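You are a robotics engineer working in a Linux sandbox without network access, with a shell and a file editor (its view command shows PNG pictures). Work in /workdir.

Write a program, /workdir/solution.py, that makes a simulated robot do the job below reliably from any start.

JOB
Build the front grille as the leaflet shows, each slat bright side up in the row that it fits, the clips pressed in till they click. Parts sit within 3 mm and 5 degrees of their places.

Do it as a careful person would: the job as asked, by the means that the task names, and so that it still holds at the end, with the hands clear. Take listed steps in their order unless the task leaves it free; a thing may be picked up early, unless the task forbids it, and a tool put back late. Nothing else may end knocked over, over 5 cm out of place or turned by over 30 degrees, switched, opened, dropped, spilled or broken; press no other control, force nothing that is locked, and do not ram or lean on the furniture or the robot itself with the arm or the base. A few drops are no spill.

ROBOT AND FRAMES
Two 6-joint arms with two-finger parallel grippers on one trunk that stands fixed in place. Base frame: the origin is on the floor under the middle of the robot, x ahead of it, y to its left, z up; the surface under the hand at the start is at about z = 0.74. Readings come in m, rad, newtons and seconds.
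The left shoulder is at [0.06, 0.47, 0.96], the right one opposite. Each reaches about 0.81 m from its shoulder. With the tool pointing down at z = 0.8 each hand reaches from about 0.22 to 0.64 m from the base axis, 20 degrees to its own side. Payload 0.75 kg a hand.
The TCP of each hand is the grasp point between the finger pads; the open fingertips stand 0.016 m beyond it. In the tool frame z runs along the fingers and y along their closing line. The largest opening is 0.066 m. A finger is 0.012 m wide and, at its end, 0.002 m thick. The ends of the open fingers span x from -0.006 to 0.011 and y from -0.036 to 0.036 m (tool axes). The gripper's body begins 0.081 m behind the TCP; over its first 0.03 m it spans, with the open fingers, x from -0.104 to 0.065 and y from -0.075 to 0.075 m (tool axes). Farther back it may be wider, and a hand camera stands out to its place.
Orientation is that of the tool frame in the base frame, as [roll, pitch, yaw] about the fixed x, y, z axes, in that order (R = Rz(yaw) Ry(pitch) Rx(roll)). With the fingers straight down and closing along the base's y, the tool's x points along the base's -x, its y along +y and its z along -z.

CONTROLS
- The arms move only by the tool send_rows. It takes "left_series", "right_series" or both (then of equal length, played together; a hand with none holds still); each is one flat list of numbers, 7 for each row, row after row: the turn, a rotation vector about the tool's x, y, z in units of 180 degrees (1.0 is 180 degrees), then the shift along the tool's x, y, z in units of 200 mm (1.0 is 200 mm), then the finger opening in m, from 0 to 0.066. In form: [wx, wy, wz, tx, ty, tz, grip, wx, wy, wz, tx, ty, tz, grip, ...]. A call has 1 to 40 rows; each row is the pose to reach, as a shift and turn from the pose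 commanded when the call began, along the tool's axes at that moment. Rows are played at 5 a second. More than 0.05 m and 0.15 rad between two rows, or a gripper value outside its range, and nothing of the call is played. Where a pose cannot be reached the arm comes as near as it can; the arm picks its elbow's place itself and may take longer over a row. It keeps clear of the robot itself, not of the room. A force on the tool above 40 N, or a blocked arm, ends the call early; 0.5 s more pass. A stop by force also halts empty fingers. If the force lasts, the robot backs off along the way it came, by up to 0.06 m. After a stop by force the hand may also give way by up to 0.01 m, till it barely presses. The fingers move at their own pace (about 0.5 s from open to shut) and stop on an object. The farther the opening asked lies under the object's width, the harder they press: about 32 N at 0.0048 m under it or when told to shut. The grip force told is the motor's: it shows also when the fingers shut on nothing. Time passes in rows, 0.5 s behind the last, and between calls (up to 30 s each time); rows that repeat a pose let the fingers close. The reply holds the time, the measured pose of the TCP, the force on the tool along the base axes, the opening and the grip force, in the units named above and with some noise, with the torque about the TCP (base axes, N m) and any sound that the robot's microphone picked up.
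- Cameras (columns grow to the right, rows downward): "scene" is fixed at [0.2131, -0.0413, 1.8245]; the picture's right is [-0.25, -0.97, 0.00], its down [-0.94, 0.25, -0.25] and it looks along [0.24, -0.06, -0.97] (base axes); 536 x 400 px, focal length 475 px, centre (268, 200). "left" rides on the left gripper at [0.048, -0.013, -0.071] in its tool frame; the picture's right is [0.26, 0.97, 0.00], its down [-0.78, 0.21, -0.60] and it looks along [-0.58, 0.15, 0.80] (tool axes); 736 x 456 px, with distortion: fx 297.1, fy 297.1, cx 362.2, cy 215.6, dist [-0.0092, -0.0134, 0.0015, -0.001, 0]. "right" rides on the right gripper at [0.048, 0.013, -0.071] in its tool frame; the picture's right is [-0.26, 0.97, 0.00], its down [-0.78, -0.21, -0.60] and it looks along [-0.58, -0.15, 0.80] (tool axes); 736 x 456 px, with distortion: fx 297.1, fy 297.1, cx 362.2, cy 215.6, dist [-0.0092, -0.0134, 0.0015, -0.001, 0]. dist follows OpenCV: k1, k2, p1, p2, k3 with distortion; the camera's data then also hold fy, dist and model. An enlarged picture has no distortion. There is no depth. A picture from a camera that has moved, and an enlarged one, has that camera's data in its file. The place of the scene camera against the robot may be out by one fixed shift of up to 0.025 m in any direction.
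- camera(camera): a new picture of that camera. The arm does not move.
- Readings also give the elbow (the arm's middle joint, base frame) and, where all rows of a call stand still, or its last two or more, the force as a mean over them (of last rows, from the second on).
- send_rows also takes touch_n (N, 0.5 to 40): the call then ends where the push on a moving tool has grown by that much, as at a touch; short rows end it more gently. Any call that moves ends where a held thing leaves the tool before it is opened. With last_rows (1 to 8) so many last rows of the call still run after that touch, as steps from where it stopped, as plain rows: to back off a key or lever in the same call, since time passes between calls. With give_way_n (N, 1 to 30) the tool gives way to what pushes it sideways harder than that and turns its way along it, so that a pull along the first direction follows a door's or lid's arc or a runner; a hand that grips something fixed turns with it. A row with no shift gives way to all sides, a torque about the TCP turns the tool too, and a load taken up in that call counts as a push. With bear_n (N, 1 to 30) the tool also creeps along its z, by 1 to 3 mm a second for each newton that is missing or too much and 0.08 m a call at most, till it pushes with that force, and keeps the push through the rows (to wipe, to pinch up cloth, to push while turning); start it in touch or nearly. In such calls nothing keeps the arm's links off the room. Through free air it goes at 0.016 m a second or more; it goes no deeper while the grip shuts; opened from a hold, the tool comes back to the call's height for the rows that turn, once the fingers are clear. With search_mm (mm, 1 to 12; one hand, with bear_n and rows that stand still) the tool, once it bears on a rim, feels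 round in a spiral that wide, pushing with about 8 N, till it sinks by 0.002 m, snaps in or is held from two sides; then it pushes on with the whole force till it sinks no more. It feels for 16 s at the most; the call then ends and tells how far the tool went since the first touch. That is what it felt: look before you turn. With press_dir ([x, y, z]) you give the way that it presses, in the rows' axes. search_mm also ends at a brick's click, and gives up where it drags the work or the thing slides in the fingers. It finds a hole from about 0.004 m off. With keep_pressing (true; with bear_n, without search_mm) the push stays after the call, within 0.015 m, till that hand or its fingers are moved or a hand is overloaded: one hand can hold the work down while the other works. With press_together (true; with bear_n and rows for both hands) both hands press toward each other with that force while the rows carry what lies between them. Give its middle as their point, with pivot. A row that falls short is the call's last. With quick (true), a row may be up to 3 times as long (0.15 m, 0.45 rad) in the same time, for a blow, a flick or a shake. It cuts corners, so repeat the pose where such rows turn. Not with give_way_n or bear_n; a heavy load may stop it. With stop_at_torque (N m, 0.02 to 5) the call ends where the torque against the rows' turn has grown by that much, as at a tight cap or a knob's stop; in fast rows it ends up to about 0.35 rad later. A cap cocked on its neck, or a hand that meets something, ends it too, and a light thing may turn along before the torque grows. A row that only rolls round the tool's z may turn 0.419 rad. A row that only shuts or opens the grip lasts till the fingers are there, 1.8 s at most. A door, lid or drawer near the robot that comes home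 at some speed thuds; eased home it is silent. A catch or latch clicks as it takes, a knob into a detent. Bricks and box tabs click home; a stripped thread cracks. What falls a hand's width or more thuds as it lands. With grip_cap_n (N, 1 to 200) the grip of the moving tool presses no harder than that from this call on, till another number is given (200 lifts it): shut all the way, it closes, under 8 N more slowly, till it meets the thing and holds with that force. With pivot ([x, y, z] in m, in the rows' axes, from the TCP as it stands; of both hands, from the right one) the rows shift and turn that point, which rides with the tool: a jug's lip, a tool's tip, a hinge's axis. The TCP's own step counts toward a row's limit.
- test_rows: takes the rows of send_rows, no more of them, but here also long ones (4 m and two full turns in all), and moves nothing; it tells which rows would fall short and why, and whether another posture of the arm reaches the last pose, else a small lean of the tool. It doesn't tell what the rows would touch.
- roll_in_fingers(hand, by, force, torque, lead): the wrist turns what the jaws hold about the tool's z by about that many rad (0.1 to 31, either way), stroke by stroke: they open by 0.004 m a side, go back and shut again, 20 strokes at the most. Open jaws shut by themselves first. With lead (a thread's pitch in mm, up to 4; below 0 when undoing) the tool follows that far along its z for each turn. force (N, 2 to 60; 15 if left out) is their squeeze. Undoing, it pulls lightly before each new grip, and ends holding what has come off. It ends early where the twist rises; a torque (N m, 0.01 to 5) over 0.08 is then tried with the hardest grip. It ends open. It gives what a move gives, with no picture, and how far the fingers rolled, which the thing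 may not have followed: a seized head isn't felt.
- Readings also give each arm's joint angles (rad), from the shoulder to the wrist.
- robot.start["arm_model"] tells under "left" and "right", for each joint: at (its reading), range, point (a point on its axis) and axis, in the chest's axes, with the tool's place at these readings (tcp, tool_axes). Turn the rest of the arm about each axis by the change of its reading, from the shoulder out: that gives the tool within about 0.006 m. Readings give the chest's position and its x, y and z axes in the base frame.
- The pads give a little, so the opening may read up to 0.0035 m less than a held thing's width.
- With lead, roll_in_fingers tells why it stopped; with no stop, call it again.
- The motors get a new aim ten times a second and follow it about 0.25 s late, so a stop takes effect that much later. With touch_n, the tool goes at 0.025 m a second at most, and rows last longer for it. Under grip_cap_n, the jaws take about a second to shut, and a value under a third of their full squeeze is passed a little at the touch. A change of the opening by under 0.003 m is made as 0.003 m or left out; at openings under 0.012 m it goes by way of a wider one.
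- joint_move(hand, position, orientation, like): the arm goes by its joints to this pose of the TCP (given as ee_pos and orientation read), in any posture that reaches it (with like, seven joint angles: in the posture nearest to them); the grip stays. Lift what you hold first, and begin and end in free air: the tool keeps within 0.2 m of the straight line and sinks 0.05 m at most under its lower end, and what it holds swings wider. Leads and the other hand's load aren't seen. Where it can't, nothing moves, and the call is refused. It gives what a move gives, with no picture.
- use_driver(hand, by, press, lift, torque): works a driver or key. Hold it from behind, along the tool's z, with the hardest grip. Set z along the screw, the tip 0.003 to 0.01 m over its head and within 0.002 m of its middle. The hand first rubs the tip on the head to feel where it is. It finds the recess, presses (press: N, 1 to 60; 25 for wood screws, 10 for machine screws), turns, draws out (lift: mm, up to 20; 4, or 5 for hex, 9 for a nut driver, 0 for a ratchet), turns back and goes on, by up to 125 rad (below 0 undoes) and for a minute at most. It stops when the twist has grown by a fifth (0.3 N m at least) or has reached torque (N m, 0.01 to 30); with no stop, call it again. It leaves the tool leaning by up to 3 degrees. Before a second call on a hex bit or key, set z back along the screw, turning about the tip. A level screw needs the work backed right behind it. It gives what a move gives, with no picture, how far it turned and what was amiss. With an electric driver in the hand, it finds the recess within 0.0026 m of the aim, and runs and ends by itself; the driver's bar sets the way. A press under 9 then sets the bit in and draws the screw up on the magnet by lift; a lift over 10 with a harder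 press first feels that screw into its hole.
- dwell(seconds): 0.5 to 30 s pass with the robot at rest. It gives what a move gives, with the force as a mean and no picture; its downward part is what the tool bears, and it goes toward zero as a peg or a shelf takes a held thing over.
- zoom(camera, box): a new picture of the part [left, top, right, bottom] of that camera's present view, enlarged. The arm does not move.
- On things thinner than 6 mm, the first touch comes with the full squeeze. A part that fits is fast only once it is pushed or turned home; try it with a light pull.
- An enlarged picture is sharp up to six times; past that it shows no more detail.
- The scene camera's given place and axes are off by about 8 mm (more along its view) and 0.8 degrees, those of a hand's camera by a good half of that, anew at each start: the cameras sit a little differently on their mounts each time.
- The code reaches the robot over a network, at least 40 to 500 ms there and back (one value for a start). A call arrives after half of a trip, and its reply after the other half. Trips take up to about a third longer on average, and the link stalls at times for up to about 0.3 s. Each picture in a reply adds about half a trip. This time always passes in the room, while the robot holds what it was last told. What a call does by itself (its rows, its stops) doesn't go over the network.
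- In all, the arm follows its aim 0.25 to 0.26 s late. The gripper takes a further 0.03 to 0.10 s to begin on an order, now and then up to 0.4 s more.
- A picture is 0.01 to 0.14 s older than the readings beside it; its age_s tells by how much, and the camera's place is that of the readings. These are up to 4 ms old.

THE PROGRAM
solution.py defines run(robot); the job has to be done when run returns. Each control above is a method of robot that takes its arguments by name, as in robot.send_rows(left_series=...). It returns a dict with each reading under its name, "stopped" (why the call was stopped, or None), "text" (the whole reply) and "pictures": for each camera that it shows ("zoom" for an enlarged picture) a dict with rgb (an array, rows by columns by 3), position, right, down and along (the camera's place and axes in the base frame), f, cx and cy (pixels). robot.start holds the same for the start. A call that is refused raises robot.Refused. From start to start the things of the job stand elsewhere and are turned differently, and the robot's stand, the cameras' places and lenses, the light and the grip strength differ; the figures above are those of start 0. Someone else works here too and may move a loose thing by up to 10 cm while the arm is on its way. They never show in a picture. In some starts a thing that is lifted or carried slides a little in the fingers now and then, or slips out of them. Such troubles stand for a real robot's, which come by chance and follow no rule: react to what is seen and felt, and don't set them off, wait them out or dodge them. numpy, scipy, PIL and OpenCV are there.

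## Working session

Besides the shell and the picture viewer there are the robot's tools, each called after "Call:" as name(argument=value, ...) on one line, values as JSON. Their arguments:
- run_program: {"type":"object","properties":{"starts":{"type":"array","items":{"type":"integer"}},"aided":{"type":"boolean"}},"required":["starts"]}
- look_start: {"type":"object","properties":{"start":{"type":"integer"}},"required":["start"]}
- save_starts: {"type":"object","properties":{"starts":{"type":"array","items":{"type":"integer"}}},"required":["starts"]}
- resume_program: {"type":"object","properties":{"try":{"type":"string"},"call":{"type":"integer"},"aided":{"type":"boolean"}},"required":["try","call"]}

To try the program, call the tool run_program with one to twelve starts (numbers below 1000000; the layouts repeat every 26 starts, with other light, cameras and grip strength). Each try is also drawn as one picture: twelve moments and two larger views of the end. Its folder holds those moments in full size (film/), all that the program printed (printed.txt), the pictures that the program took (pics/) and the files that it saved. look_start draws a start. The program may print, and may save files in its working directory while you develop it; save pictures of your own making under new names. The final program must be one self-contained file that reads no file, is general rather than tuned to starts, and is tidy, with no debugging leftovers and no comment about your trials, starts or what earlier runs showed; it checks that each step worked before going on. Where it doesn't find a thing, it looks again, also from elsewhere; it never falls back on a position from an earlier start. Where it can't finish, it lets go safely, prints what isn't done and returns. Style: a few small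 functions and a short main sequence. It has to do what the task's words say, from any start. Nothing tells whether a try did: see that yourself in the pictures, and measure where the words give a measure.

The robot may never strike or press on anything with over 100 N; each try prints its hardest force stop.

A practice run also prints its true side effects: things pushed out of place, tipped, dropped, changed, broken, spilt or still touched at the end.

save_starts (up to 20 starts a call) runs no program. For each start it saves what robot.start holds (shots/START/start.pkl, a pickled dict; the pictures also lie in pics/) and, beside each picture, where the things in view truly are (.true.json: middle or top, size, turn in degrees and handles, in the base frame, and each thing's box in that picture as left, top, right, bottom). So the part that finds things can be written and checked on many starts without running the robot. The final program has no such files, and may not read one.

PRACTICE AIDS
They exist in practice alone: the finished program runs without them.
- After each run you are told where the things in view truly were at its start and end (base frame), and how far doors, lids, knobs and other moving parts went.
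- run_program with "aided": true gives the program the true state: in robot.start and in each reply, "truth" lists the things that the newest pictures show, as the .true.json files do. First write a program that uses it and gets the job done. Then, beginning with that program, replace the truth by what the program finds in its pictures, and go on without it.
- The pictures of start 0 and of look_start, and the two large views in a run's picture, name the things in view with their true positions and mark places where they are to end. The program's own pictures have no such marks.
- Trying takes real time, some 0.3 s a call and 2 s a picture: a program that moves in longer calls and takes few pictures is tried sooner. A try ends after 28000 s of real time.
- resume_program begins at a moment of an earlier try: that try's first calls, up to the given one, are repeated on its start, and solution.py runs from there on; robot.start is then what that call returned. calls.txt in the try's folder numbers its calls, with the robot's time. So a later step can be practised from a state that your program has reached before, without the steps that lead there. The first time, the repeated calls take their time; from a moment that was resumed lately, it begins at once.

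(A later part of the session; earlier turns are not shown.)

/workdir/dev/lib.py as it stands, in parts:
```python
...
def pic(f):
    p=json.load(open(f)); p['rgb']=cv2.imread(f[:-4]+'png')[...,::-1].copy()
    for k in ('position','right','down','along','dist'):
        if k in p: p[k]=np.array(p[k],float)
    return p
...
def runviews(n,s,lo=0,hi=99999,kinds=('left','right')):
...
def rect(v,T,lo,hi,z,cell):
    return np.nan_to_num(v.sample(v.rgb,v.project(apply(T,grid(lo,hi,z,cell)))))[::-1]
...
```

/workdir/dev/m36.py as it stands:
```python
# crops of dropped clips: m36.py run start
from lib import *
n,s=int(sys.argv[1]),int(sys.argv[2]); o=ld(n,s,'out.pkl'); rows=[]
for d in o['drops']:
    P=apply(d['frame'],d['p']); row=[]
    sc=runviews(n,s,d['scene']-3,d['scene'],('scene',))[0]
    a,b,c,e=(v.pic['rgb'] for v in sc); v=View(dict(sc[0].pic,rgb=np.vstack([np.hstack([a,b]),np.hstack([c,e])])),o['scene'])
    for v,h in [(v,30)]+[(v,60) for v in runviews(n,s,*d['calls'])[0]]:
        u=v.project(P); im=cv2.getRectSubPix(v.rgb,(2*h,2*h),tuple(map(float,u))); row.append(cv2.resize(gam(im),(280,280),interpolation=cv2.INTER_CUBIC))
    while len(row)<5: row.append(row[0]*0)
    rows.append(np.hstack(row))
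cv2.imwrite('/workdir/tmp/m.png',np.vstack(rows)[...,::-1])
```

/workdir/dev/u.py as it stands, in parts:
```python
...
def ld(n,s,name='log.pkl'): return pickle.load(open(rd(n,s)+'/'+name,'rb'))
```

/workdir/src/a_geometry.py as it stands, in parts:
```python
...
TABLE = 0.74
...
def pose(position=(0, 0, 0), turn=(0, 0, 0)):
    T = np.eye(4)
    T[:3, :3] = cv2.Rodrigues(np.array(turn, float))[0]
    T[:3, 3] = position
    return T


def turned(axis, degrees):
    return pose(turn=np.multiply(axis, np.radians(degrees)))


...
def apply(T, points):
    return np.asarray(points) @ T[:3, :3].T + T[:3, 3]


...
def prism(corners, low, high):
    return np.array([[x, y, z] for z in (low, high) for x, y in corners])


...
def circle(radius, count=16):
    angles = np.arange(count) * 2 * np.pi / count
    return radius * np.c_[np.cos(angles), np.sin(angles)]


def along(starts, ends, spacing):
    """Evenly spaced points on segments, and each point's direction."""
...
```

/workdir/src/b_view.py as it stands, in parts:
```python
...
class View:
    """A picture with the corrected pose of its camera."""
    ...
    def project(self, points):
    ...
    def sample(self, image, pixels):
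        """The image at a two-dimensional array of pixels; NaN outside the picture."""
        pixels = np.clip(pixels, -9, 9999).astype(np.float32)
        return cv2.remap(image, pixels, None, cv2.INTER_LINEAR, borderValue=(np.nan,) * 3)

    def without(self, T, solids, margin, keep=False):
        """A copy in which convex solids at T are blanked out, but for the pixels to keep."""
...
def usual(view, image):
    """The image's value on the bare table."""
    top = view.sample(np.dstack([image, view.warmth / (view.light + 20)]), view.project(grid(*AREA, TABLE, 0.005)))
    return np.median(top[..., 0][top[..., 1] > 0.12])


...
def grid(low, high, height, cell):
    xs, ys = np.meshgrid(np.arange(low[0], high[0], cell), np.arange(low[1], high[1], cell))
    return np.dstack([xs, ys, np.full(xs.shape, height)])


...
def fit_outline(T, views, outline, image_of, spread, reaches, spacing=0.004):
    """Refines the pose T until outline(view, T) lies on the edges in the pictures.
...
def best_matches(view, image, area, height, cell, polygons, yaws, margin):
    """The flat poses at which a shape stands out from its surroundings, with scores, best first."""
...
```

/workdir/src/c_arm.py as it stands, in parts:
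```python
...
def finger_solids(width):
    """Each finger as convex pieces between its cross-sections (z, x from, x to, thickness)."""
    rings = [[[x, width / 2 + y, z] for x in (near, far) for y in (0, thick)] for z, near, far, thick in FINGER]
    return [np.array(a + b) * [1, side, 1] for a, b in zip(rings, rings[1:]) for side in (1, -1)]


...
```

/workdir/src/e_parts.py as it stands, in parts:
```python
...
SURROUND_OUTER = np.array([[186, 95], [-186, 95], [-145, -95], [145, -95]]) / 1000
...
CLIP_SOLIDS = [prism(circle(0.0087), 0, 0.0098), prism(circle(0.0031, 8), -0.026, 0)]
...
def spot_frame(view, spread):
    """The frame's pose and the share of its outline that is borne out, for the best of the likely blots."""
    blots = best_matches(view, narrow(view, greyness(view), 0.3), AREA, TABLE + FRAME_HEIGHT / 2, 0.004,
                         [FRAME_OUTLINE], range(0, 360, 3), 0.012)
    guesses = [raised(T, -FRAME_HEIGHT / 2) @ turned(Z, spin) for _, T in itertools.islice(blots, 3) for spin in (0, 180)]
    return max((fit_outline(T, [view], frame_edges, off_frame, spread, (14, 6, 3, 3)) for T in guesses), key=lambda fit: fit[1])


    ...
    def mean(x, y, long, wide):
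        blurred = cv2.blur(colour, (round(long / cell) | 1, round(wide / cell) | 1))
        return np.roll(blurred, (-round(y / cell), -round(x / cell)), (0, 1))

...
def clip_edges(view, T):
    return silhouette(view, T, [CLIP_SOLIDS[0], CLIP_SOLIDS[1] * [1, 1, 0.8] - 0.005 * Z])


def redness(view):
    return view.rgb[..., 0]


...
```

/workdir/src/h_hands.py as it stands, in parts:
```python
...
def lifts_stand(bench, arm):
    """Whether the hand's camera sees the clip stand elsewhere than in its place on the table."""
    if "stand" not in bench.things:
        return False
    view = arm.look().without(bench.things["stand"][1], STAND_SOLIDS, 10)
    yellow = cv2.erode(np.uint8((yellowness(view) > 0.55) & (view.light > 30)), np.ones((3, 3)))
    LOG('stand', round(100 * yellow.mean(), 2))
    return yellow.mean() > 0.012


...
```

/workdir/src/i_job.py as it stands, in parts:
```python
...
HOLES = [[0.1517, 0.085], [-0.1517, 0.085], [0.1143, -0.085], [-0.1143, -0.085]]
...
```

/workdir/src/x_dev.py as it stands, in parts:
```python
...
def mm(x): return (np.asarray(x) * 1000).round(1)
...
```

View /workdir/tmp/m.png

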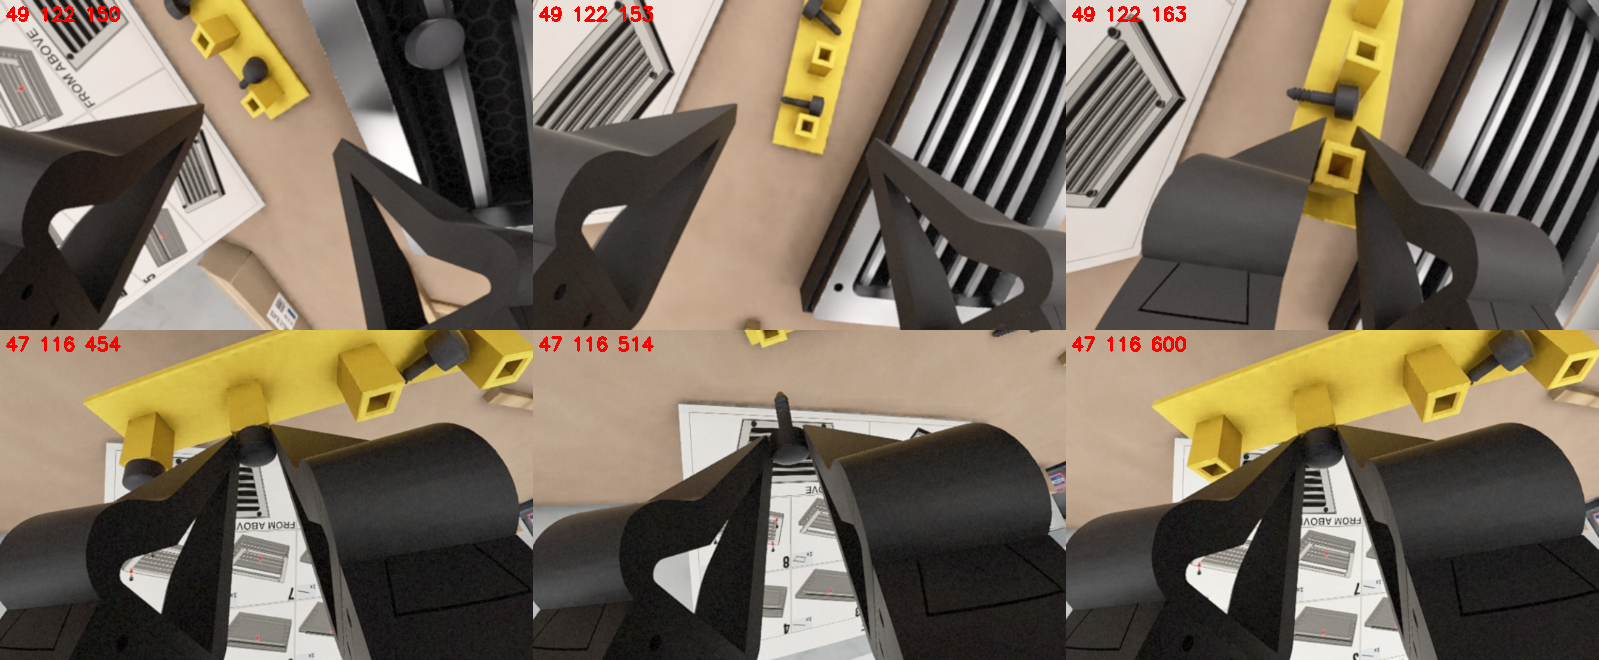

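```bash
cd /workdir && sed -i 's/return yellow.mean() > 0.012/return yellow.mean() > 0.004/' src/h_hands.py && grep -hE "DROPPED" runs/0{49,50,51}_*/log.txt | sed "s/'name.*'yaw'/yaw/; s/'foot.*//" | cut -c1-200; cd dev; for a in "49 122" "50 120" "51 129"; do python3 m36.py $a; cp ../tmp/m.png ../tmp/m_${a:0:2}.png; done; python3 -c "
import cv2,numpy as np
cv2.imwrite('/workdir/tmp/m.png',cv2.resize(np.vstack([cv2.imread('/workdir/tmp/m_%d.png'%k) for k in (49,50,51)]),None,fx=0.7,fy=0.7))"
```

```text
62 DROPPED [(array([-62.2, -10.9,  21. ]), {yaw: 159.0, 'tilt': 30, 
113 DROPPED [(array([-49.9,  61.9,  21. ]), {yaw: -89.0, 'tilt': 30, 
174 DROPPED []
53 DROPPED [(array([-79.6, -12.8,  17. ]), {yaw: 57.0, 'tilt': 58, 
110 DROPPED [(array([  1.3, -37. ,  21. ]), {yaw: 4.0, 'tilt': 30, 
221 DROPPED [(array([ 5.7,  9.2, 30. ]), {yaw: 100.0, 'tilt': 76, 
49 DROPPED [(array([-76.9,  -4.7,  27. ]), {yaw: -62.0, 'tilt': 130, 
111 DROPPED [(array([-34.2,   1. ,  31. ]), {yaw: 105.0, 'tilt': 77, 
191 DROPPED [(array([59.9, 15.3, 18. ]), {yaw: 172.0, 'tilt': 48, 
```

View /workdir/tmp/m.png

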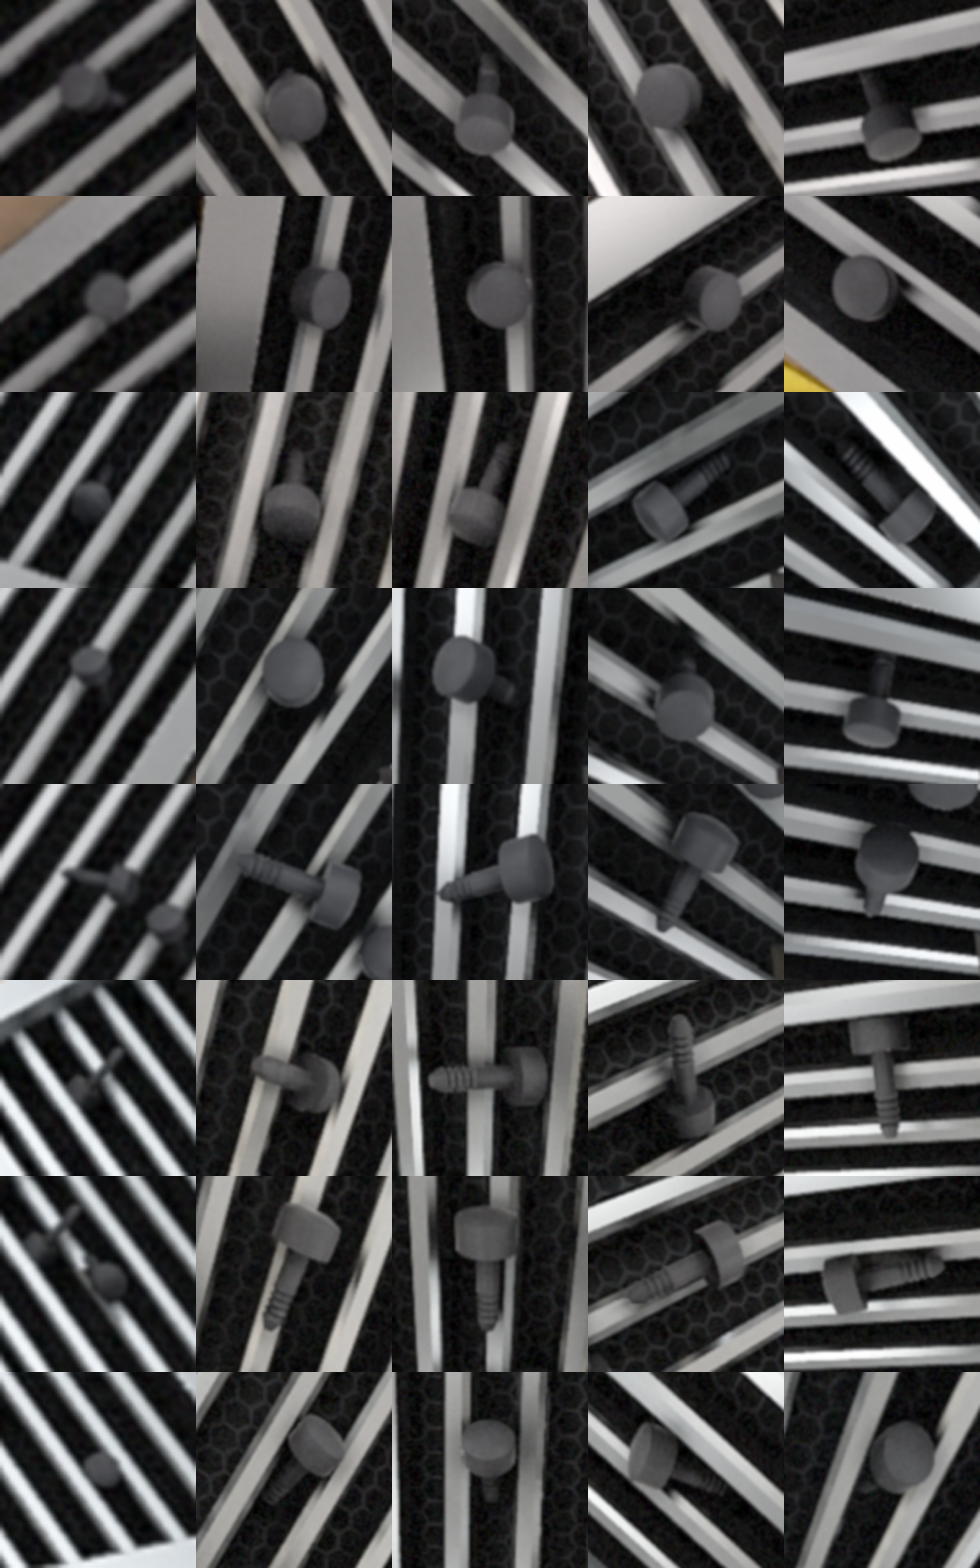

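```bash
cd /workdir/dev && cat > drops.py <<'E'
from lib import *
RUNS=[(48,118),(49,122),(50,120),(51,129)]
def cases():
    for n,s in RUNS:
        o=ld(n,s,'out.pkl')
        for d in o['drops']:
            sc=runviews(n,s,d['scene']-3,d['scene'],('scene',))[0]
            a,b,c,e=(v.pic['rgb'] for v in sc); scene=View(dict(sc[0].pic,rgb=np.vstack([np.hstack([a,b]),np.hstack([c,e])])),o['scene'])
            views=[v.without(v.tool,finger_solids(v.width),5) for v in runviews(n,s,*d['calls'])[0]]
            yield dict(d,n=n,s=s,scene=scene,views=views,P=apply(d['frame'],d['p']))
E
cat > m37.py <<'E'
from drops import *
for c in cases():
    out=[]
    for v in [c['scene']]+c['views']:
        u=usual(v,redness(v)); F=c['frame']
        g=np.vstack([np.c_[np.linspace(-0.1,0.1,200),np.full(200,y),np.full(200,0.012)] for y in (0.0405,0.0135,-0.0135,-0.0405)])
        near=norm(apply(F,g)-c['P'],axis=1)<0.06
        fl=v.sample(redness(v),v.project(apply(F,g[near]))[None])[0]/u
        px=v.project(c['P']); h=int(0.022*v.f/norm(v.T[:3,3]-c['P']))
        im=cv2.getRectSubPix(np.ascontiguousarray(redness(v)),(2*h,2*h),tuple(map(float,px)))/u
        op=cv2.morphologyEx(np.float32(np.where(im>0.6,0,im)),cv2.MORPH_OPEN,cv2.getStructuringElement(cv2.MORPH_ELLIPSE,(h//2|1,)*2))
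        out.append('u%3d f%.2f-%.2f c%.2f'%(u,*np.nanpercentile(fl,(10,40)),np.nanmax(op)))
    print(c['n'],' | '.join(out))
E
python3 m37.py 2>&1 | grep -v Warn
```

```text
48 u141 f0.01-0.02 c0.22 | u153 f0.02-0.04 c0.23 | u157 f0.02-0.03 c0.22 | u170 f0.03-0.04 c0.19 | u145 f0.01-0.03 c0.22
48 u141 f0.01-0.02 c0.08 | u147 f0.02-0.03 c0.18 | u168 f0.02-0.02 c0.13 | u149 f0.02-0.03 c0.10 | u172 f0.01-0.04 c0.17
48 u141 f0.01-0.02 c0.10 | u139 f0.01-0.02 c0.34 | u160 f0.01-0.02 c0.10 | u154 f0.01-0.03 c0.08 | u162 f0.01-0.03 c0.10
48 u141 f0.01-0.02 c0.11 | u151 f0.02-0.04 c0.11 | u155 f0.01-0.02 c0.25 | u164 f0.01-0.03 c0.09 | u139 f0.01-0.02 c0.16
49 u135 f0.01-0.01 c0.22 | u140 f0.02-0.03 c0.26 | u179 f0.01-0.02 c0.28 | u155 f0.02-0.04 c0.28 | u159 f0.01-0.02 c0.19
49 u135 f0.01-0.02 c0.27 | u143 f0.02-0.03 c0.45 | u154 f0.02-0.02 c0.25 | u159 f0.02-0.03 c0.27 | u150 f0.01-0.01 c0.24
50 u132 f0.01-0.02 c0.14 | u147 f0.03-0.05 c0.21 | u165 f0.01-0.02 c0.23 | u150 f0.02-0.03 c0.28 | u166 f0.01-0.02 c0.22
50 u132 f0.01-0.02 c0.29 | u144 f0.02-0.03 c0.28 | u150 f0.01-0.02 c0.28 | u154 f0.02-0.03 c0.23 | u159 f0.01-0.06 c0.34
50 u132 f0.01-0.02 c0.14 | u143 f0.02-0.03 c0.20 | u157 f0.02-0.03 c0.19 | u138 f0.02-0.02 c0.22 | u156 f0.01-0.02 c0.16
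51 u140 f0.01-0.02 c0.12 | u156 f0.02-0.03 c0.19 | u156 f0.02-0.03 c0.14 | u161 f0.02-0.03 c0.09 | u167 f0.01-0.03 c0.19
51 u141 f0.01-0.02 c0.14 | u151 f0.01-0.03 c0.28 | u148 f0.01-0.03 c0.26 | u175 f0.02-0.03 c0.14 | u169 f0.01-0.05 c0.09
51 u140 f0.01-0.02 c0.23 | u153 f0.02-0.04 c0.21 | u161 f0.01-0.02 c0.22 | u183 f0.01-0.02 c0.17 | u146 f0.01-0.02 c0.25
```

```bash
cd /workdir/dev && cat > m38.py <<'E'
from drops import *
def duskiness(view):
    shade = redness(view) / usual(view, redness(view))
    return np.minimum(shade / 0.04 - 0.75, 3 - shade / 0.15).clip(0, 1)
def measure_dropped(views, near):
    images = [np.nan_to_num(duskiness(view), nan=0.5) for view in views]
    def dusky(points, radius):
        shades = []
        for view, image in zip(views, images):
            size = 1 + int(2 * radius * view.f / norm(view.T[:3, 3] - near))
            shades.append(np.nan_to_num(view.sample(cv2.blur(image, (size, size)), view.project(points)), nan=0.5))
        return (np.min(shades, axis=0) + np.mean(shades, axis=0)) / 2
    spots = np.vstack([grid(near[:2] - 0.03, near[:2] + 0.03, TABLE + z, 0.0015) for z in np.arange(0.01, 0.052, 0.0015)])
    sc = dusky(spots, 0.0075)
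    head = spots.reshape(-1, 3)[sc.argmax()]
    poses = [pose(head) @ turned(Z, yaw) @ turned(Y, tilt) @ pose(-0.005 * Z) for tilt in range(10, 180, 10) for yaw in range(0, 360, 8)]
    shanks = np.array([apply(T, np.outer(np.linspace(-0.024, -0.004, 9), Z)) for T in poses])
    ss = dusky(shanks, 0.002).mean(axis=1)
    T0 = poses[ss.argmax()]
    T, share = fit_outline(T0, views, clip_edges, lambda view: -255 * duskiness(view), [0.003] * 3 + [0.2, 0.2, 0], (6, 3, 3), 0.0015)
    return T0, T, share, sc.max(), ss.max()
if __name__=='__main__':
  rows=[]
  for c in cases():
    views=c['views'][:3]
    T0,T,share,a,b=measure_dropped(views,c['P']+[0.005,-0.005,0])
    f=lambda T:(mm(apply(T,-0.008*Z)-c['P']),round(np.degrees(np.arccos(T[2,2])))-c['t']['tilt'])
    print(c['n'],c['t']['tilt'],*f(T0),*f(T),np.round([share,a,b],2))
    row=[]
    for v in views:
        im=np.uint8(np.dstack([np.nan_to_num(duskiness(v))*200]*3)).copy(); u=v.project(c['P'])
        im=cv2.resize(cv2.getRectSubPix(im,(110,110),tuple(map(float,u))),(220,220))
        for p in (v.project(apply(T,along(*clip_edges(v,T),0.0015)[0]))-u)*2+109.5: cv2.circle(im,(int(p[0]),int(p[1])),1,(255,0,0),-1)
        row.append(im)
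    rows.append(np.hstack(row))
  cv2.imwrite('/workdir/tmp/m.png',np.hstack([np.vstack(rows[:6]),np.vstack(rows[6:12])])[...,::-1])
E
python3 m38.py 2>&1 | grep -v Warn
```

```text
48 50 [-2.6  8.2 -5.8] -40 [-3.5  9.  -6.1] -46 [0.25 0.99 0.96]
48 127 [0.6 0.4 4.5] -7 [-0.5  0.2  2.4] -3 [0.51 0.89 0.91]
48 128 [-0.1  1.1  1.5] -8 [-0.3  0.7  0.9] -5 [0.46 0.88 0.98]
48 128 [-0.1 -0.6  1. ] -8 [-0.2 -0.   1. ] 0 [0.46 0.9  0.93]
49 30 [ 2.2 -0.8 -1.3] 0 [ 0.8 -0.6 -0.5] -9 [0.35 0.99 0.98]
49 30 [-7.4 -6.   2.3] -10 [-7.6 -5.1 -1.4] -9 [0.32 0.98 0.97]
50 58 [ 0.2 -2.7 -1.5] 2 [-0.2 -1.4  1.8] -3 [0.47 0.96 0.83]
50 30 [ 6.1 -2.7 -2.8] -20 [ 6.  -3.7 -1.8] -26 [0.32 0.97 0.91]
50 76 [ -9.4  -1.2 -10.3] -66 [ -8.8  -2.1 -10.8] -62 [0.27 0.96 0.99]
51 130 [1.2 0.2 4.5] -10 [0.3 0.2 1.1] -5 [0.44 0.89 0.89]
51 77 [1.8 1.1 1.6] -7 [1.2 0.5 1.1] -2 [0.41 0.84 0.98]
51 48 [  0.7 -11.1  -3.7] -28 [ -0.2 -11.2  -5. ] -33 [0.28 0.98 0.84]
```

View /workdir/tmp/m.png

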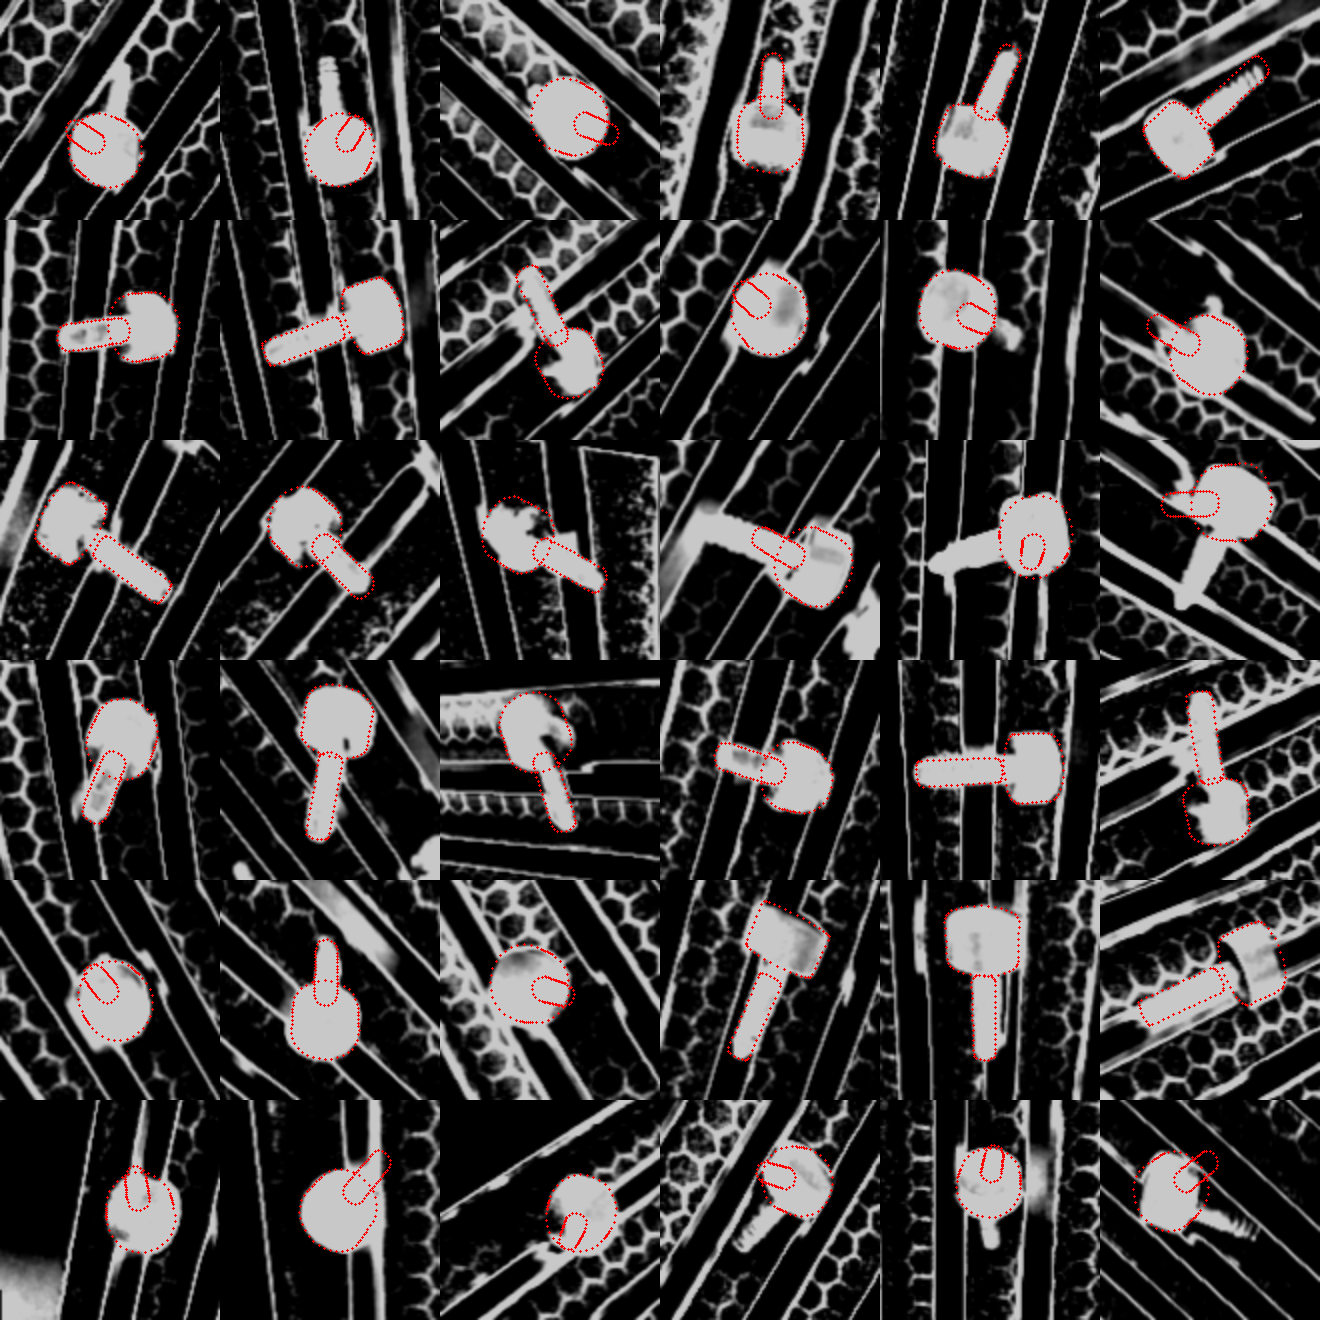

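```bash
cd /workdir/dev && cat > m38.py <<'E'
from drops import *
from scipy.optimize import minimize
def duskiness(view):
    shade = redness(view) / usual(view, redness(view))
    return np.minimum(shade / 0.04 - 0.75, 3 - shade / 0.15).clip(0, 1)
def measure_dropped(views, near):
    images = [np.nan_to_num(duskiness(view) - BIAS) for view in views]
    def cover(T):
        total = 0
        for view, image in zip(views, images):
            mask = np.zeros(image.shape, np.uint8)
            for solid in CLIP_SOLIDS:
                cv2.fillConvexPoly(mask, cv2.convexHull(np.int32(16 * view.project(apply(T, solid)))), 1, shift=4)
            total += image[mask > 0].sum() * (norm(view.T[:3, 3] - near) / view.f) ** 2
        return total / len(views) / 0.0003
    spots = np.vstack([grid(near[:2] - 0.03, near[:2] + 0.03, TABLE + z, 0.0015) for z in np.arange(0.01, 0.052, 0.0015)])
    shades = [view.sample(cv2.blur(image, (25, 25)), view.project(spots)) for view, image in zip(views, images)]
    head = pose(spots.reshape(-1, 3)[np.nan_to_num(shades).sum(axis=0).argmax()])
    rough = max((head @ turned(Z, yaw) @ turned(Y, tilt) @ pose(-0.005 * Z) for tilt in range(10, 180, 15) for yaw in range(0, 360, 10)), key=cover)
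    at = lambda step: rough @ pose(0.003 * step[:3], [*0.2 * step[3:], 0])
    r = minimize(lambda step: -cover(at(step)), np.zeros(5), method="Nelder-Mead", options=dict(initial_simplex=np.eye(6, 5), xatol=0.03, fatol=0.002))
    return rough, at(r.x), -r.fun
BIAS=float(sys.argv[1]) if sys.argv[1:] else 0.6
if __name__=='__main__':
  rows=[]
  for c in cases():
    views=c['views'][:3]; t=time.time()
    T0,T,share=measure_dropped(views,c['P']+[0.005,-0.005,0]); t=time.time()-t
    f=lambda T:(mm(apply(T,-0.008*Z)-c['P']),round(np.degrees(np.arccos(T[2,2])))-c['t']['tilt'])
    neg=[measure_dropped(views,c['P']+c['frame'][:3,0]*d)[2] for d in (-0.07,0.07)]
    print(c['n'],c['t']['tilt'],*f(T0),*f(T),np.round([share,t,*neg],2))
    row=[]
    for v in views:
        im=np.uint8(np.dstack([np.nan_to_num(duskiness(v))*200]*3)).copy(); u=v.project(c['P'])
        im=cv2.resize(cv2.getRectSubPix(im,(110,110),tuple(map(float,u))),(180,180))
        for p in (v.project(apply(T,along(*clip_edges(v,T),0.0015)[0]))-u)*180/110+89.5: cv2.circle(im,(int(p[0]),int(p[1])),1,(255,0,0),-1)
        row.append(im)
    rows.append(np.hstack(row))
  cv2.imwrite('/workdir/tmp/m.png',np.hstack([np.vstack(rows[:6]),np.vstack(rows[6:12])])[...,::-1])
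E
python3 m38.py 0.6 2>&1 | grep -v Warn; python3 m38.py 0.45 2>&1 | grep -v Warn
```

```text
48 50 [-0.4 -1.5 -2. ] 5 [-1.2  0.1 -0.5] -2 [0.53 0.42 0.02 0.13]
48 127 [-0.4  0.5  2. ] -12 [-0.6  0.1  2.7] -4 [0.44 0.37 0.13 0.1 ]
48 128 [-0.6  1.5  2. ] -13 [-0.3  0.6  1. ] -4 [ 0.43  0.41 -0.03  0.01]
48 128 [ 0.6 -0.5 -0. ] -13 [-0.3 -0.3  0.2] 0 [0.48 0.4  0.4  0.18]
49 30 [ 3.  -0.2 -1.8] -5 [ 0.8 -0.9 -0.5] -5 [0.51 0.41 0.   0.1 ]
49 30 [-7.  -5.2 -1.3] -20 [-7.9 -5.3 -1.3] -10 [0.48 0.39 0.07 0.  ]
50 58 [ 0.8 -2.  -2.5] -3 [-0.  -1.3  1.3] -2 [ 0.48  0.4  -0.23  0.02]
50 30 [ 6.5 -2.8 -4.3] -20 [ 5.7 -3.6 -1.7] -26 [0.49 0.39 0.17 0.06]
50 76 [-0.2  0.2 -0.1] 9 [-0.1 -0.3  0.8] 2 [0.6  0.39 0.24 0.  ]
51 130 [0.3 1.  2. ] -15 [-0.3 -0.   0.5] -4 [ 0.46  0.42 -0.02  0.01]
51 77 [ 1.   2.1 -6.5] 38 [ 0.9  0.8 -0.3] 1 [0.52 0.42 0.37 0.03]
51 48 [ 0.4 -0.1 -1.5] -8 [0.2 0.1 0.2] -1 [ 0.41  0.38  0.07 -0.05]
48 50 [-0.4 -1.5 -2. ] 5 [-1.2  0.  -0.3] -1 [0.77 0.41 0.21 0.24]
48 127 [-0.4  0.5  2. ] -12 [-0.4  0.2  2. ] -5 [0.68 0.39 0.26 0.17]
48 128 [-0.6  1.5  2. ] -13 [0.2 0.6 0.7] -4 [ 0.67  0.39 -0.09  0.03]
48 128 [ 0.6 -0.5 -0. ] -13 [-0.2  0.1  0.6] -1 [0.73 0.38 0.61 0.3 ]
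49 30 [ 0.1 -1.4  0. ] 10 [-1.4 -2.2  1.4] 7 [0.72 0.4  0.06 0.16]
49 30 [-9.7  3.7  1.5] 10 [-9.5  5.6  2.2] 7 [0.68 0.37 0.24 0.04]
50 58 [ 0.8 -2.  -2.5] -3 [-0.  -1.2  1.2] -3 [0.73 0.39 0.05 0.05]
50 30 [ 6.5 -6.  -3.3] -5 [ 5.2 -6.5 -0.9] -14 [0.7  0.4  0.3  0.12]
50 76 [-0.2  0.2 -0.1] 9 [-0.  -0.4  0.8] 0 [0.85 0.39 0.42 0.06]
51 130 [0.3 1.  2. ] -15 [ 0.5 -0.   0.6] -7 [0.69 0.39 0.09 0.06]
51 77 [ 1.   2.1 -6.5] 38 [1.  0.8 0.9] 2 [0.77 0.43 0.58 0.05]
51 48 [ 0.4 -0.1 -1.5] -8 [-0.1  0.3  0.4] 0 [0.66 0.37 0.3  0.12]
```

```bash
cd /workdir/dev && cat > m39.py <<'E'
from drops import *
from m38 import duskiness
def spot_dropped(view, frame):
    inside = np.isnan(view.without(frame, [prism(SURROUND_OUTER * 0.97, 0.03, 0.039)], 0).light)
    view = view.without(frame, [prism(circle(0.009) + hole, 0.039, 0.051) for hole in HOLES], 2)
    image = np.nan_to_num(duskiness(view)) * inside
    return [(round(float(s),2), T[:3,3]) for s, T in itertools.islice(best_matches(view, image, frame[:2,3]+[[-0.22],[0.22]], TABLE + 0.028, 0.002, [circle(0.007)], [0], 0.008), 6)], image
if __name__=='__main__':
  ims=[]; seen={}
  for c in cases():
    seen.setdefault(c['n'],[]).append(c['P'])
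    sp,image=spot_dropped(c['scene'],c['frame'])
    print(c['n'],' '.join('%.2f%s'%(s,'*' if min(norm((p-P)[:2]) for P in seen[c['n']])<0.022 else ' ') for s,p in sp))
    u=c['scene'].project(c['frame'][:3,3]); ims.append(cv2.getRectSubPix(np.float32(image*255),(380,300),tuple(map(float,u))))
  cv2.imwrite('/workdir/tmp/m.png',np.vstack([np.hstack(ims[i:i+4]) for i in (0,4,8)]))
  # negatives: overviews of full runs during the clip steps
  for d in sorted(glob.glob('/workdir/runs/04[57]_start*')):
    n,s=int(d.split('/')[-1][:3]),int(d.split('start')[1]); L=[l.split() for l in open(d+'/log.txt') if '===== clip' in l]
    if not L: continue
    c0=int(L[-1][0]); vs,o=runviews(n,s,c0,c0+22,('scene',))
    if len(vs)<4: continue
    a,b,c,e=(v.pic['rgb'] for v in vs[:4]); scene=View(dict(vs[0].pic,rgb=np.vstack([np.hstack([a,b]),np.hstack([c,e])])),o['scene'])
    F=spot_frame(scene,[0.01,0.01,0,0,0,0.05])[0]
    print(n,s,[x for x,_ in spot_dropped(scene,F)[0][:3]])
E
python3 m39.py 2>&1 | grep -v Warn
```

```text
[ WARN:0@3.593] global loadsave.cpp:1063 imwrite_ Unsupported depth image for selected encoder is fallbacked to CV_8U.
48 0.62* 0.34  0.32  0.32  0.30  0.28 
48 0.62* 0.62* 0.51* 0.38  0.32  0.29 
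48 0.69* 0.62* 0.61* 0.51* 0.41  0.34*
48 0.70* 0.62* 0.62* 0.62* 0.55* 0.41*
49 0.60* 0.27  0.25  0.25  0.24  0.22 
49 0.64* 0.61* 0.27  0.27  0.25  0.25 
50 0.64* 0.45  0.44  0.43  0.40  0.23 
50 0.65* 0.59* 0.46  0.43  0.43  0.39 
50 0.66* 0.63* 0.63* 0.45  0.45  0.44 
51 0.60  0.60* 0.58  0.54  0.53  0.53 
51 0.61  0.59* 0.56  0.54  0.53  0.53 
51 0.68  0.63* 0.61  0.59* 0.57  0.54 
45 110 [0.62, 0.59, 0.49]
45 116 [0.42, 0.38, 0.38]
45 118 [0.38, 0.28, 0.27]
45 120 [0.53, 0.47, 0.44]
45 140 [0.58, 0.55, 0.54]
45 41 [0.27, 0.26, 0.22]
45 49 [0.63, 0.62, 0.6]
47 116 [0.4, 0.35, 0.31]
47 118 [0.36, 0.33, 0.29]
47 120 [0.44, 0.44, 0.43]
47 122 [0.26, 0.26, 0.25]
47 124 [0.64, 0.63, 0.53]
47 129 [0.61, 0.6, 0.54]
```

View /workdir/tmp/m.png

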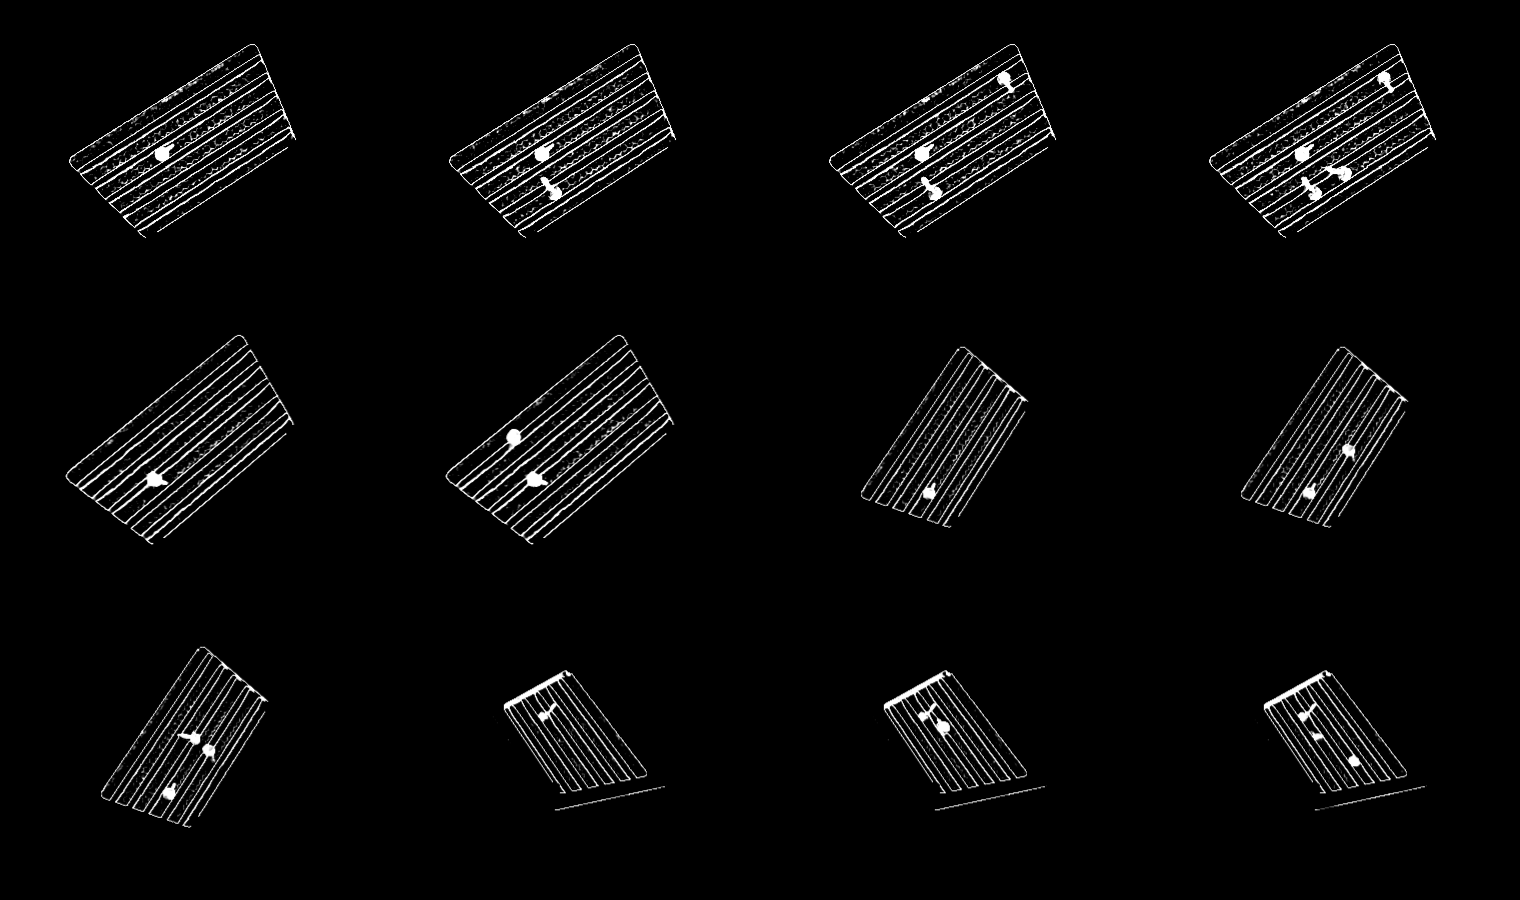

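```bash
cd /workdir/dev && cat > m39.py <<'E'
from drops import *
from m38 import duskiness
def spot_dropped(view, frame):
    spots = grid([-0.163, -0.093], [0.163, 0.093], 0.028, 0.001)
    spots[..., 0] *= 1 + 1.5 * spots[..., 1]
    top = np.nan_to_num(view.sample(duskiness(view), view.project(apply(frame, spots))))
    top -= np.maximum(*(cv2.morphologyEx(top, cv2.MORPH_OPEN, np.ones(line)) for line in ((1, 45), (45, 1))))
    scores = cv2.blur(top, (13, 13)) * (cKDTree(HOLES).query(spots[..., :2])[0] > 0.022)
    peaks = (scores == cv2.dilate(scores, np.ones((21, 21)))) & (scores > 0.25)
    return sorted(zip(scores[peaks].round(2).tolist(), apply(frame, spots[peaks])),key=lambda x:-x[0]), top
if __name__=='__main__':
  ims=[]; seen={}
  for c in cases():
    seen.setdefault(c['n'],[]).append(c['P'])
    sp,image=spot_dropped(c['scene'],c['frame'])
    print(c['n'],' '.join('%.2f%s'%(s,'*' if min(norm((p-P)[:2]) for P in seen[c['n']])<0.022 else ' ') for s,p in sp[:7]))
  for d in sorted(glob.glob('/workdir/runs/04[357]_start*')):
    n,s=int(d.split('/')[-1][:3]),int(d.split('start')[1]); L=[l.split() for l in open(d+'/log.txt') if '===== clip' in l]
    if not L: continue
    c0=int(L[-1][0]); vs,o=runviews(n,s,c0,c0+22,('scene',))
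    if len(vs)<4: continue
    a,b,c,e=(v.pic['rgb'] for v in vs[:4]); scene=View(dict(vs[0].pic,rgb=np.vstack([np.hstack([a,b]),np.hstack([c,e])])),o['scene'])
    F=spot_frame(scene,[0.01,0.01,0,0,0,0.05])[0]
    print(n,s,[round(x,2) for x,_ in spot_dropped(scene,F)[0][:3]],end='; ')
E
python3 m39.py 2>&1 | grep -v Warn
```

```text
48 1.00* 0.32  0.31  0.29  0.29  0.28  0.26 
48 1.00* 0.93* 0.33  0.33  0.30  0.29  0.29 
48 1.00* 0.97* 0.93* 0.36  0.34  0.31  0.29 
48 1.00* 0.97* 0.94* 0.91* 0.34  0.32  0.30 
49 0.81* 0.30  0.26  0.26 
49 0.92* 0.83* 0.30  0.26  0.26  0.26 
50 0.99* 0.43  0.41  0.39  0.39 
50 0.99* 0.86* 0.41  0.41  0.39  0.38 
50 0.99* 0.88* 0.86* 0.41  0.40  0.39  0.39 
51 0.99* 0.69* 0.36  0.35  0.30  0.26 
51 0.98* 0.85* 0.85* 0.85* 0.85* 0.85* 0.85*
51 0.99* 0.97* 0.96  0.65* 0.36  0.36  0.33 
43 135 [0.98, 0.97, 0.97]; 45 110 [0.9, 0.88, 0.52]; 45 116 [0.47, 0.41, 0.39]; 45 118 [0.34, 0.32, 0.32]; 45 120 [0.46, 0.46, 0.43]; 45 140 [0.7, 0.38, 0.37]; 45 41 [0.31, 0.28, 0.28]; 45 49 [0.76, 0.61, 0.61]; 47 116 [0.38, 0.36, 0.35]; 47 118 [0.34, 0.32, 0.31]; 47 120 [0.45, 0.42, 0.41]; 47 122 [0.28, 0.27]; 47 124 [0.85, 0.65, 0.57]; 47 129 [0.82, 0.62, 0.35]; 
```

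```bash
cd /workdir/dev && cat > m40.py <<'E'
from m39 import *
rows=[]
for n,s in [(43,135),(45,110),(45,49),(47,124),(47,129)]:
    L=[l.split() for l in open(rd(n,s)+'/log.txt') if '===== clip' in l]
    c0=int(L[-1][0]); vs,o=runviews(n,s,c0,c0+22,('scene',))
    a,b,c,e=(v.pic['rgb'] for v in vs[:4]); scene=View(dict(vs[0].pic,rgb=np.vstack([np.hstack([a,b]),np.hstack([c,e])])),o['scene'])
    F=spot_frame(scene,[0.01,0.01,0,0,0,0.05])[0]
    sp,top=spot_dropped(scene,F)
    hv=runviews(n,s,c0,c0+8)[0]
    r=[cv2.resize(gam(rect(v,F,[-0.2,-0.11],[0.2,0.11],0.028,0.001)),(400,220)) for v in [scene]+hv[:1]]
    rows.append(np.hstack(r+[cv2.resize(np.uint8(np.dstack([top[::-1]*255]*3)),(400,220))]))
cv2.imwrite('/workdir/tmp/m.png',np.vstack(rows)[...,::-1])
E
python3 m40.py 2>&1 | grep -v Warn
```

```text
(no output)
```

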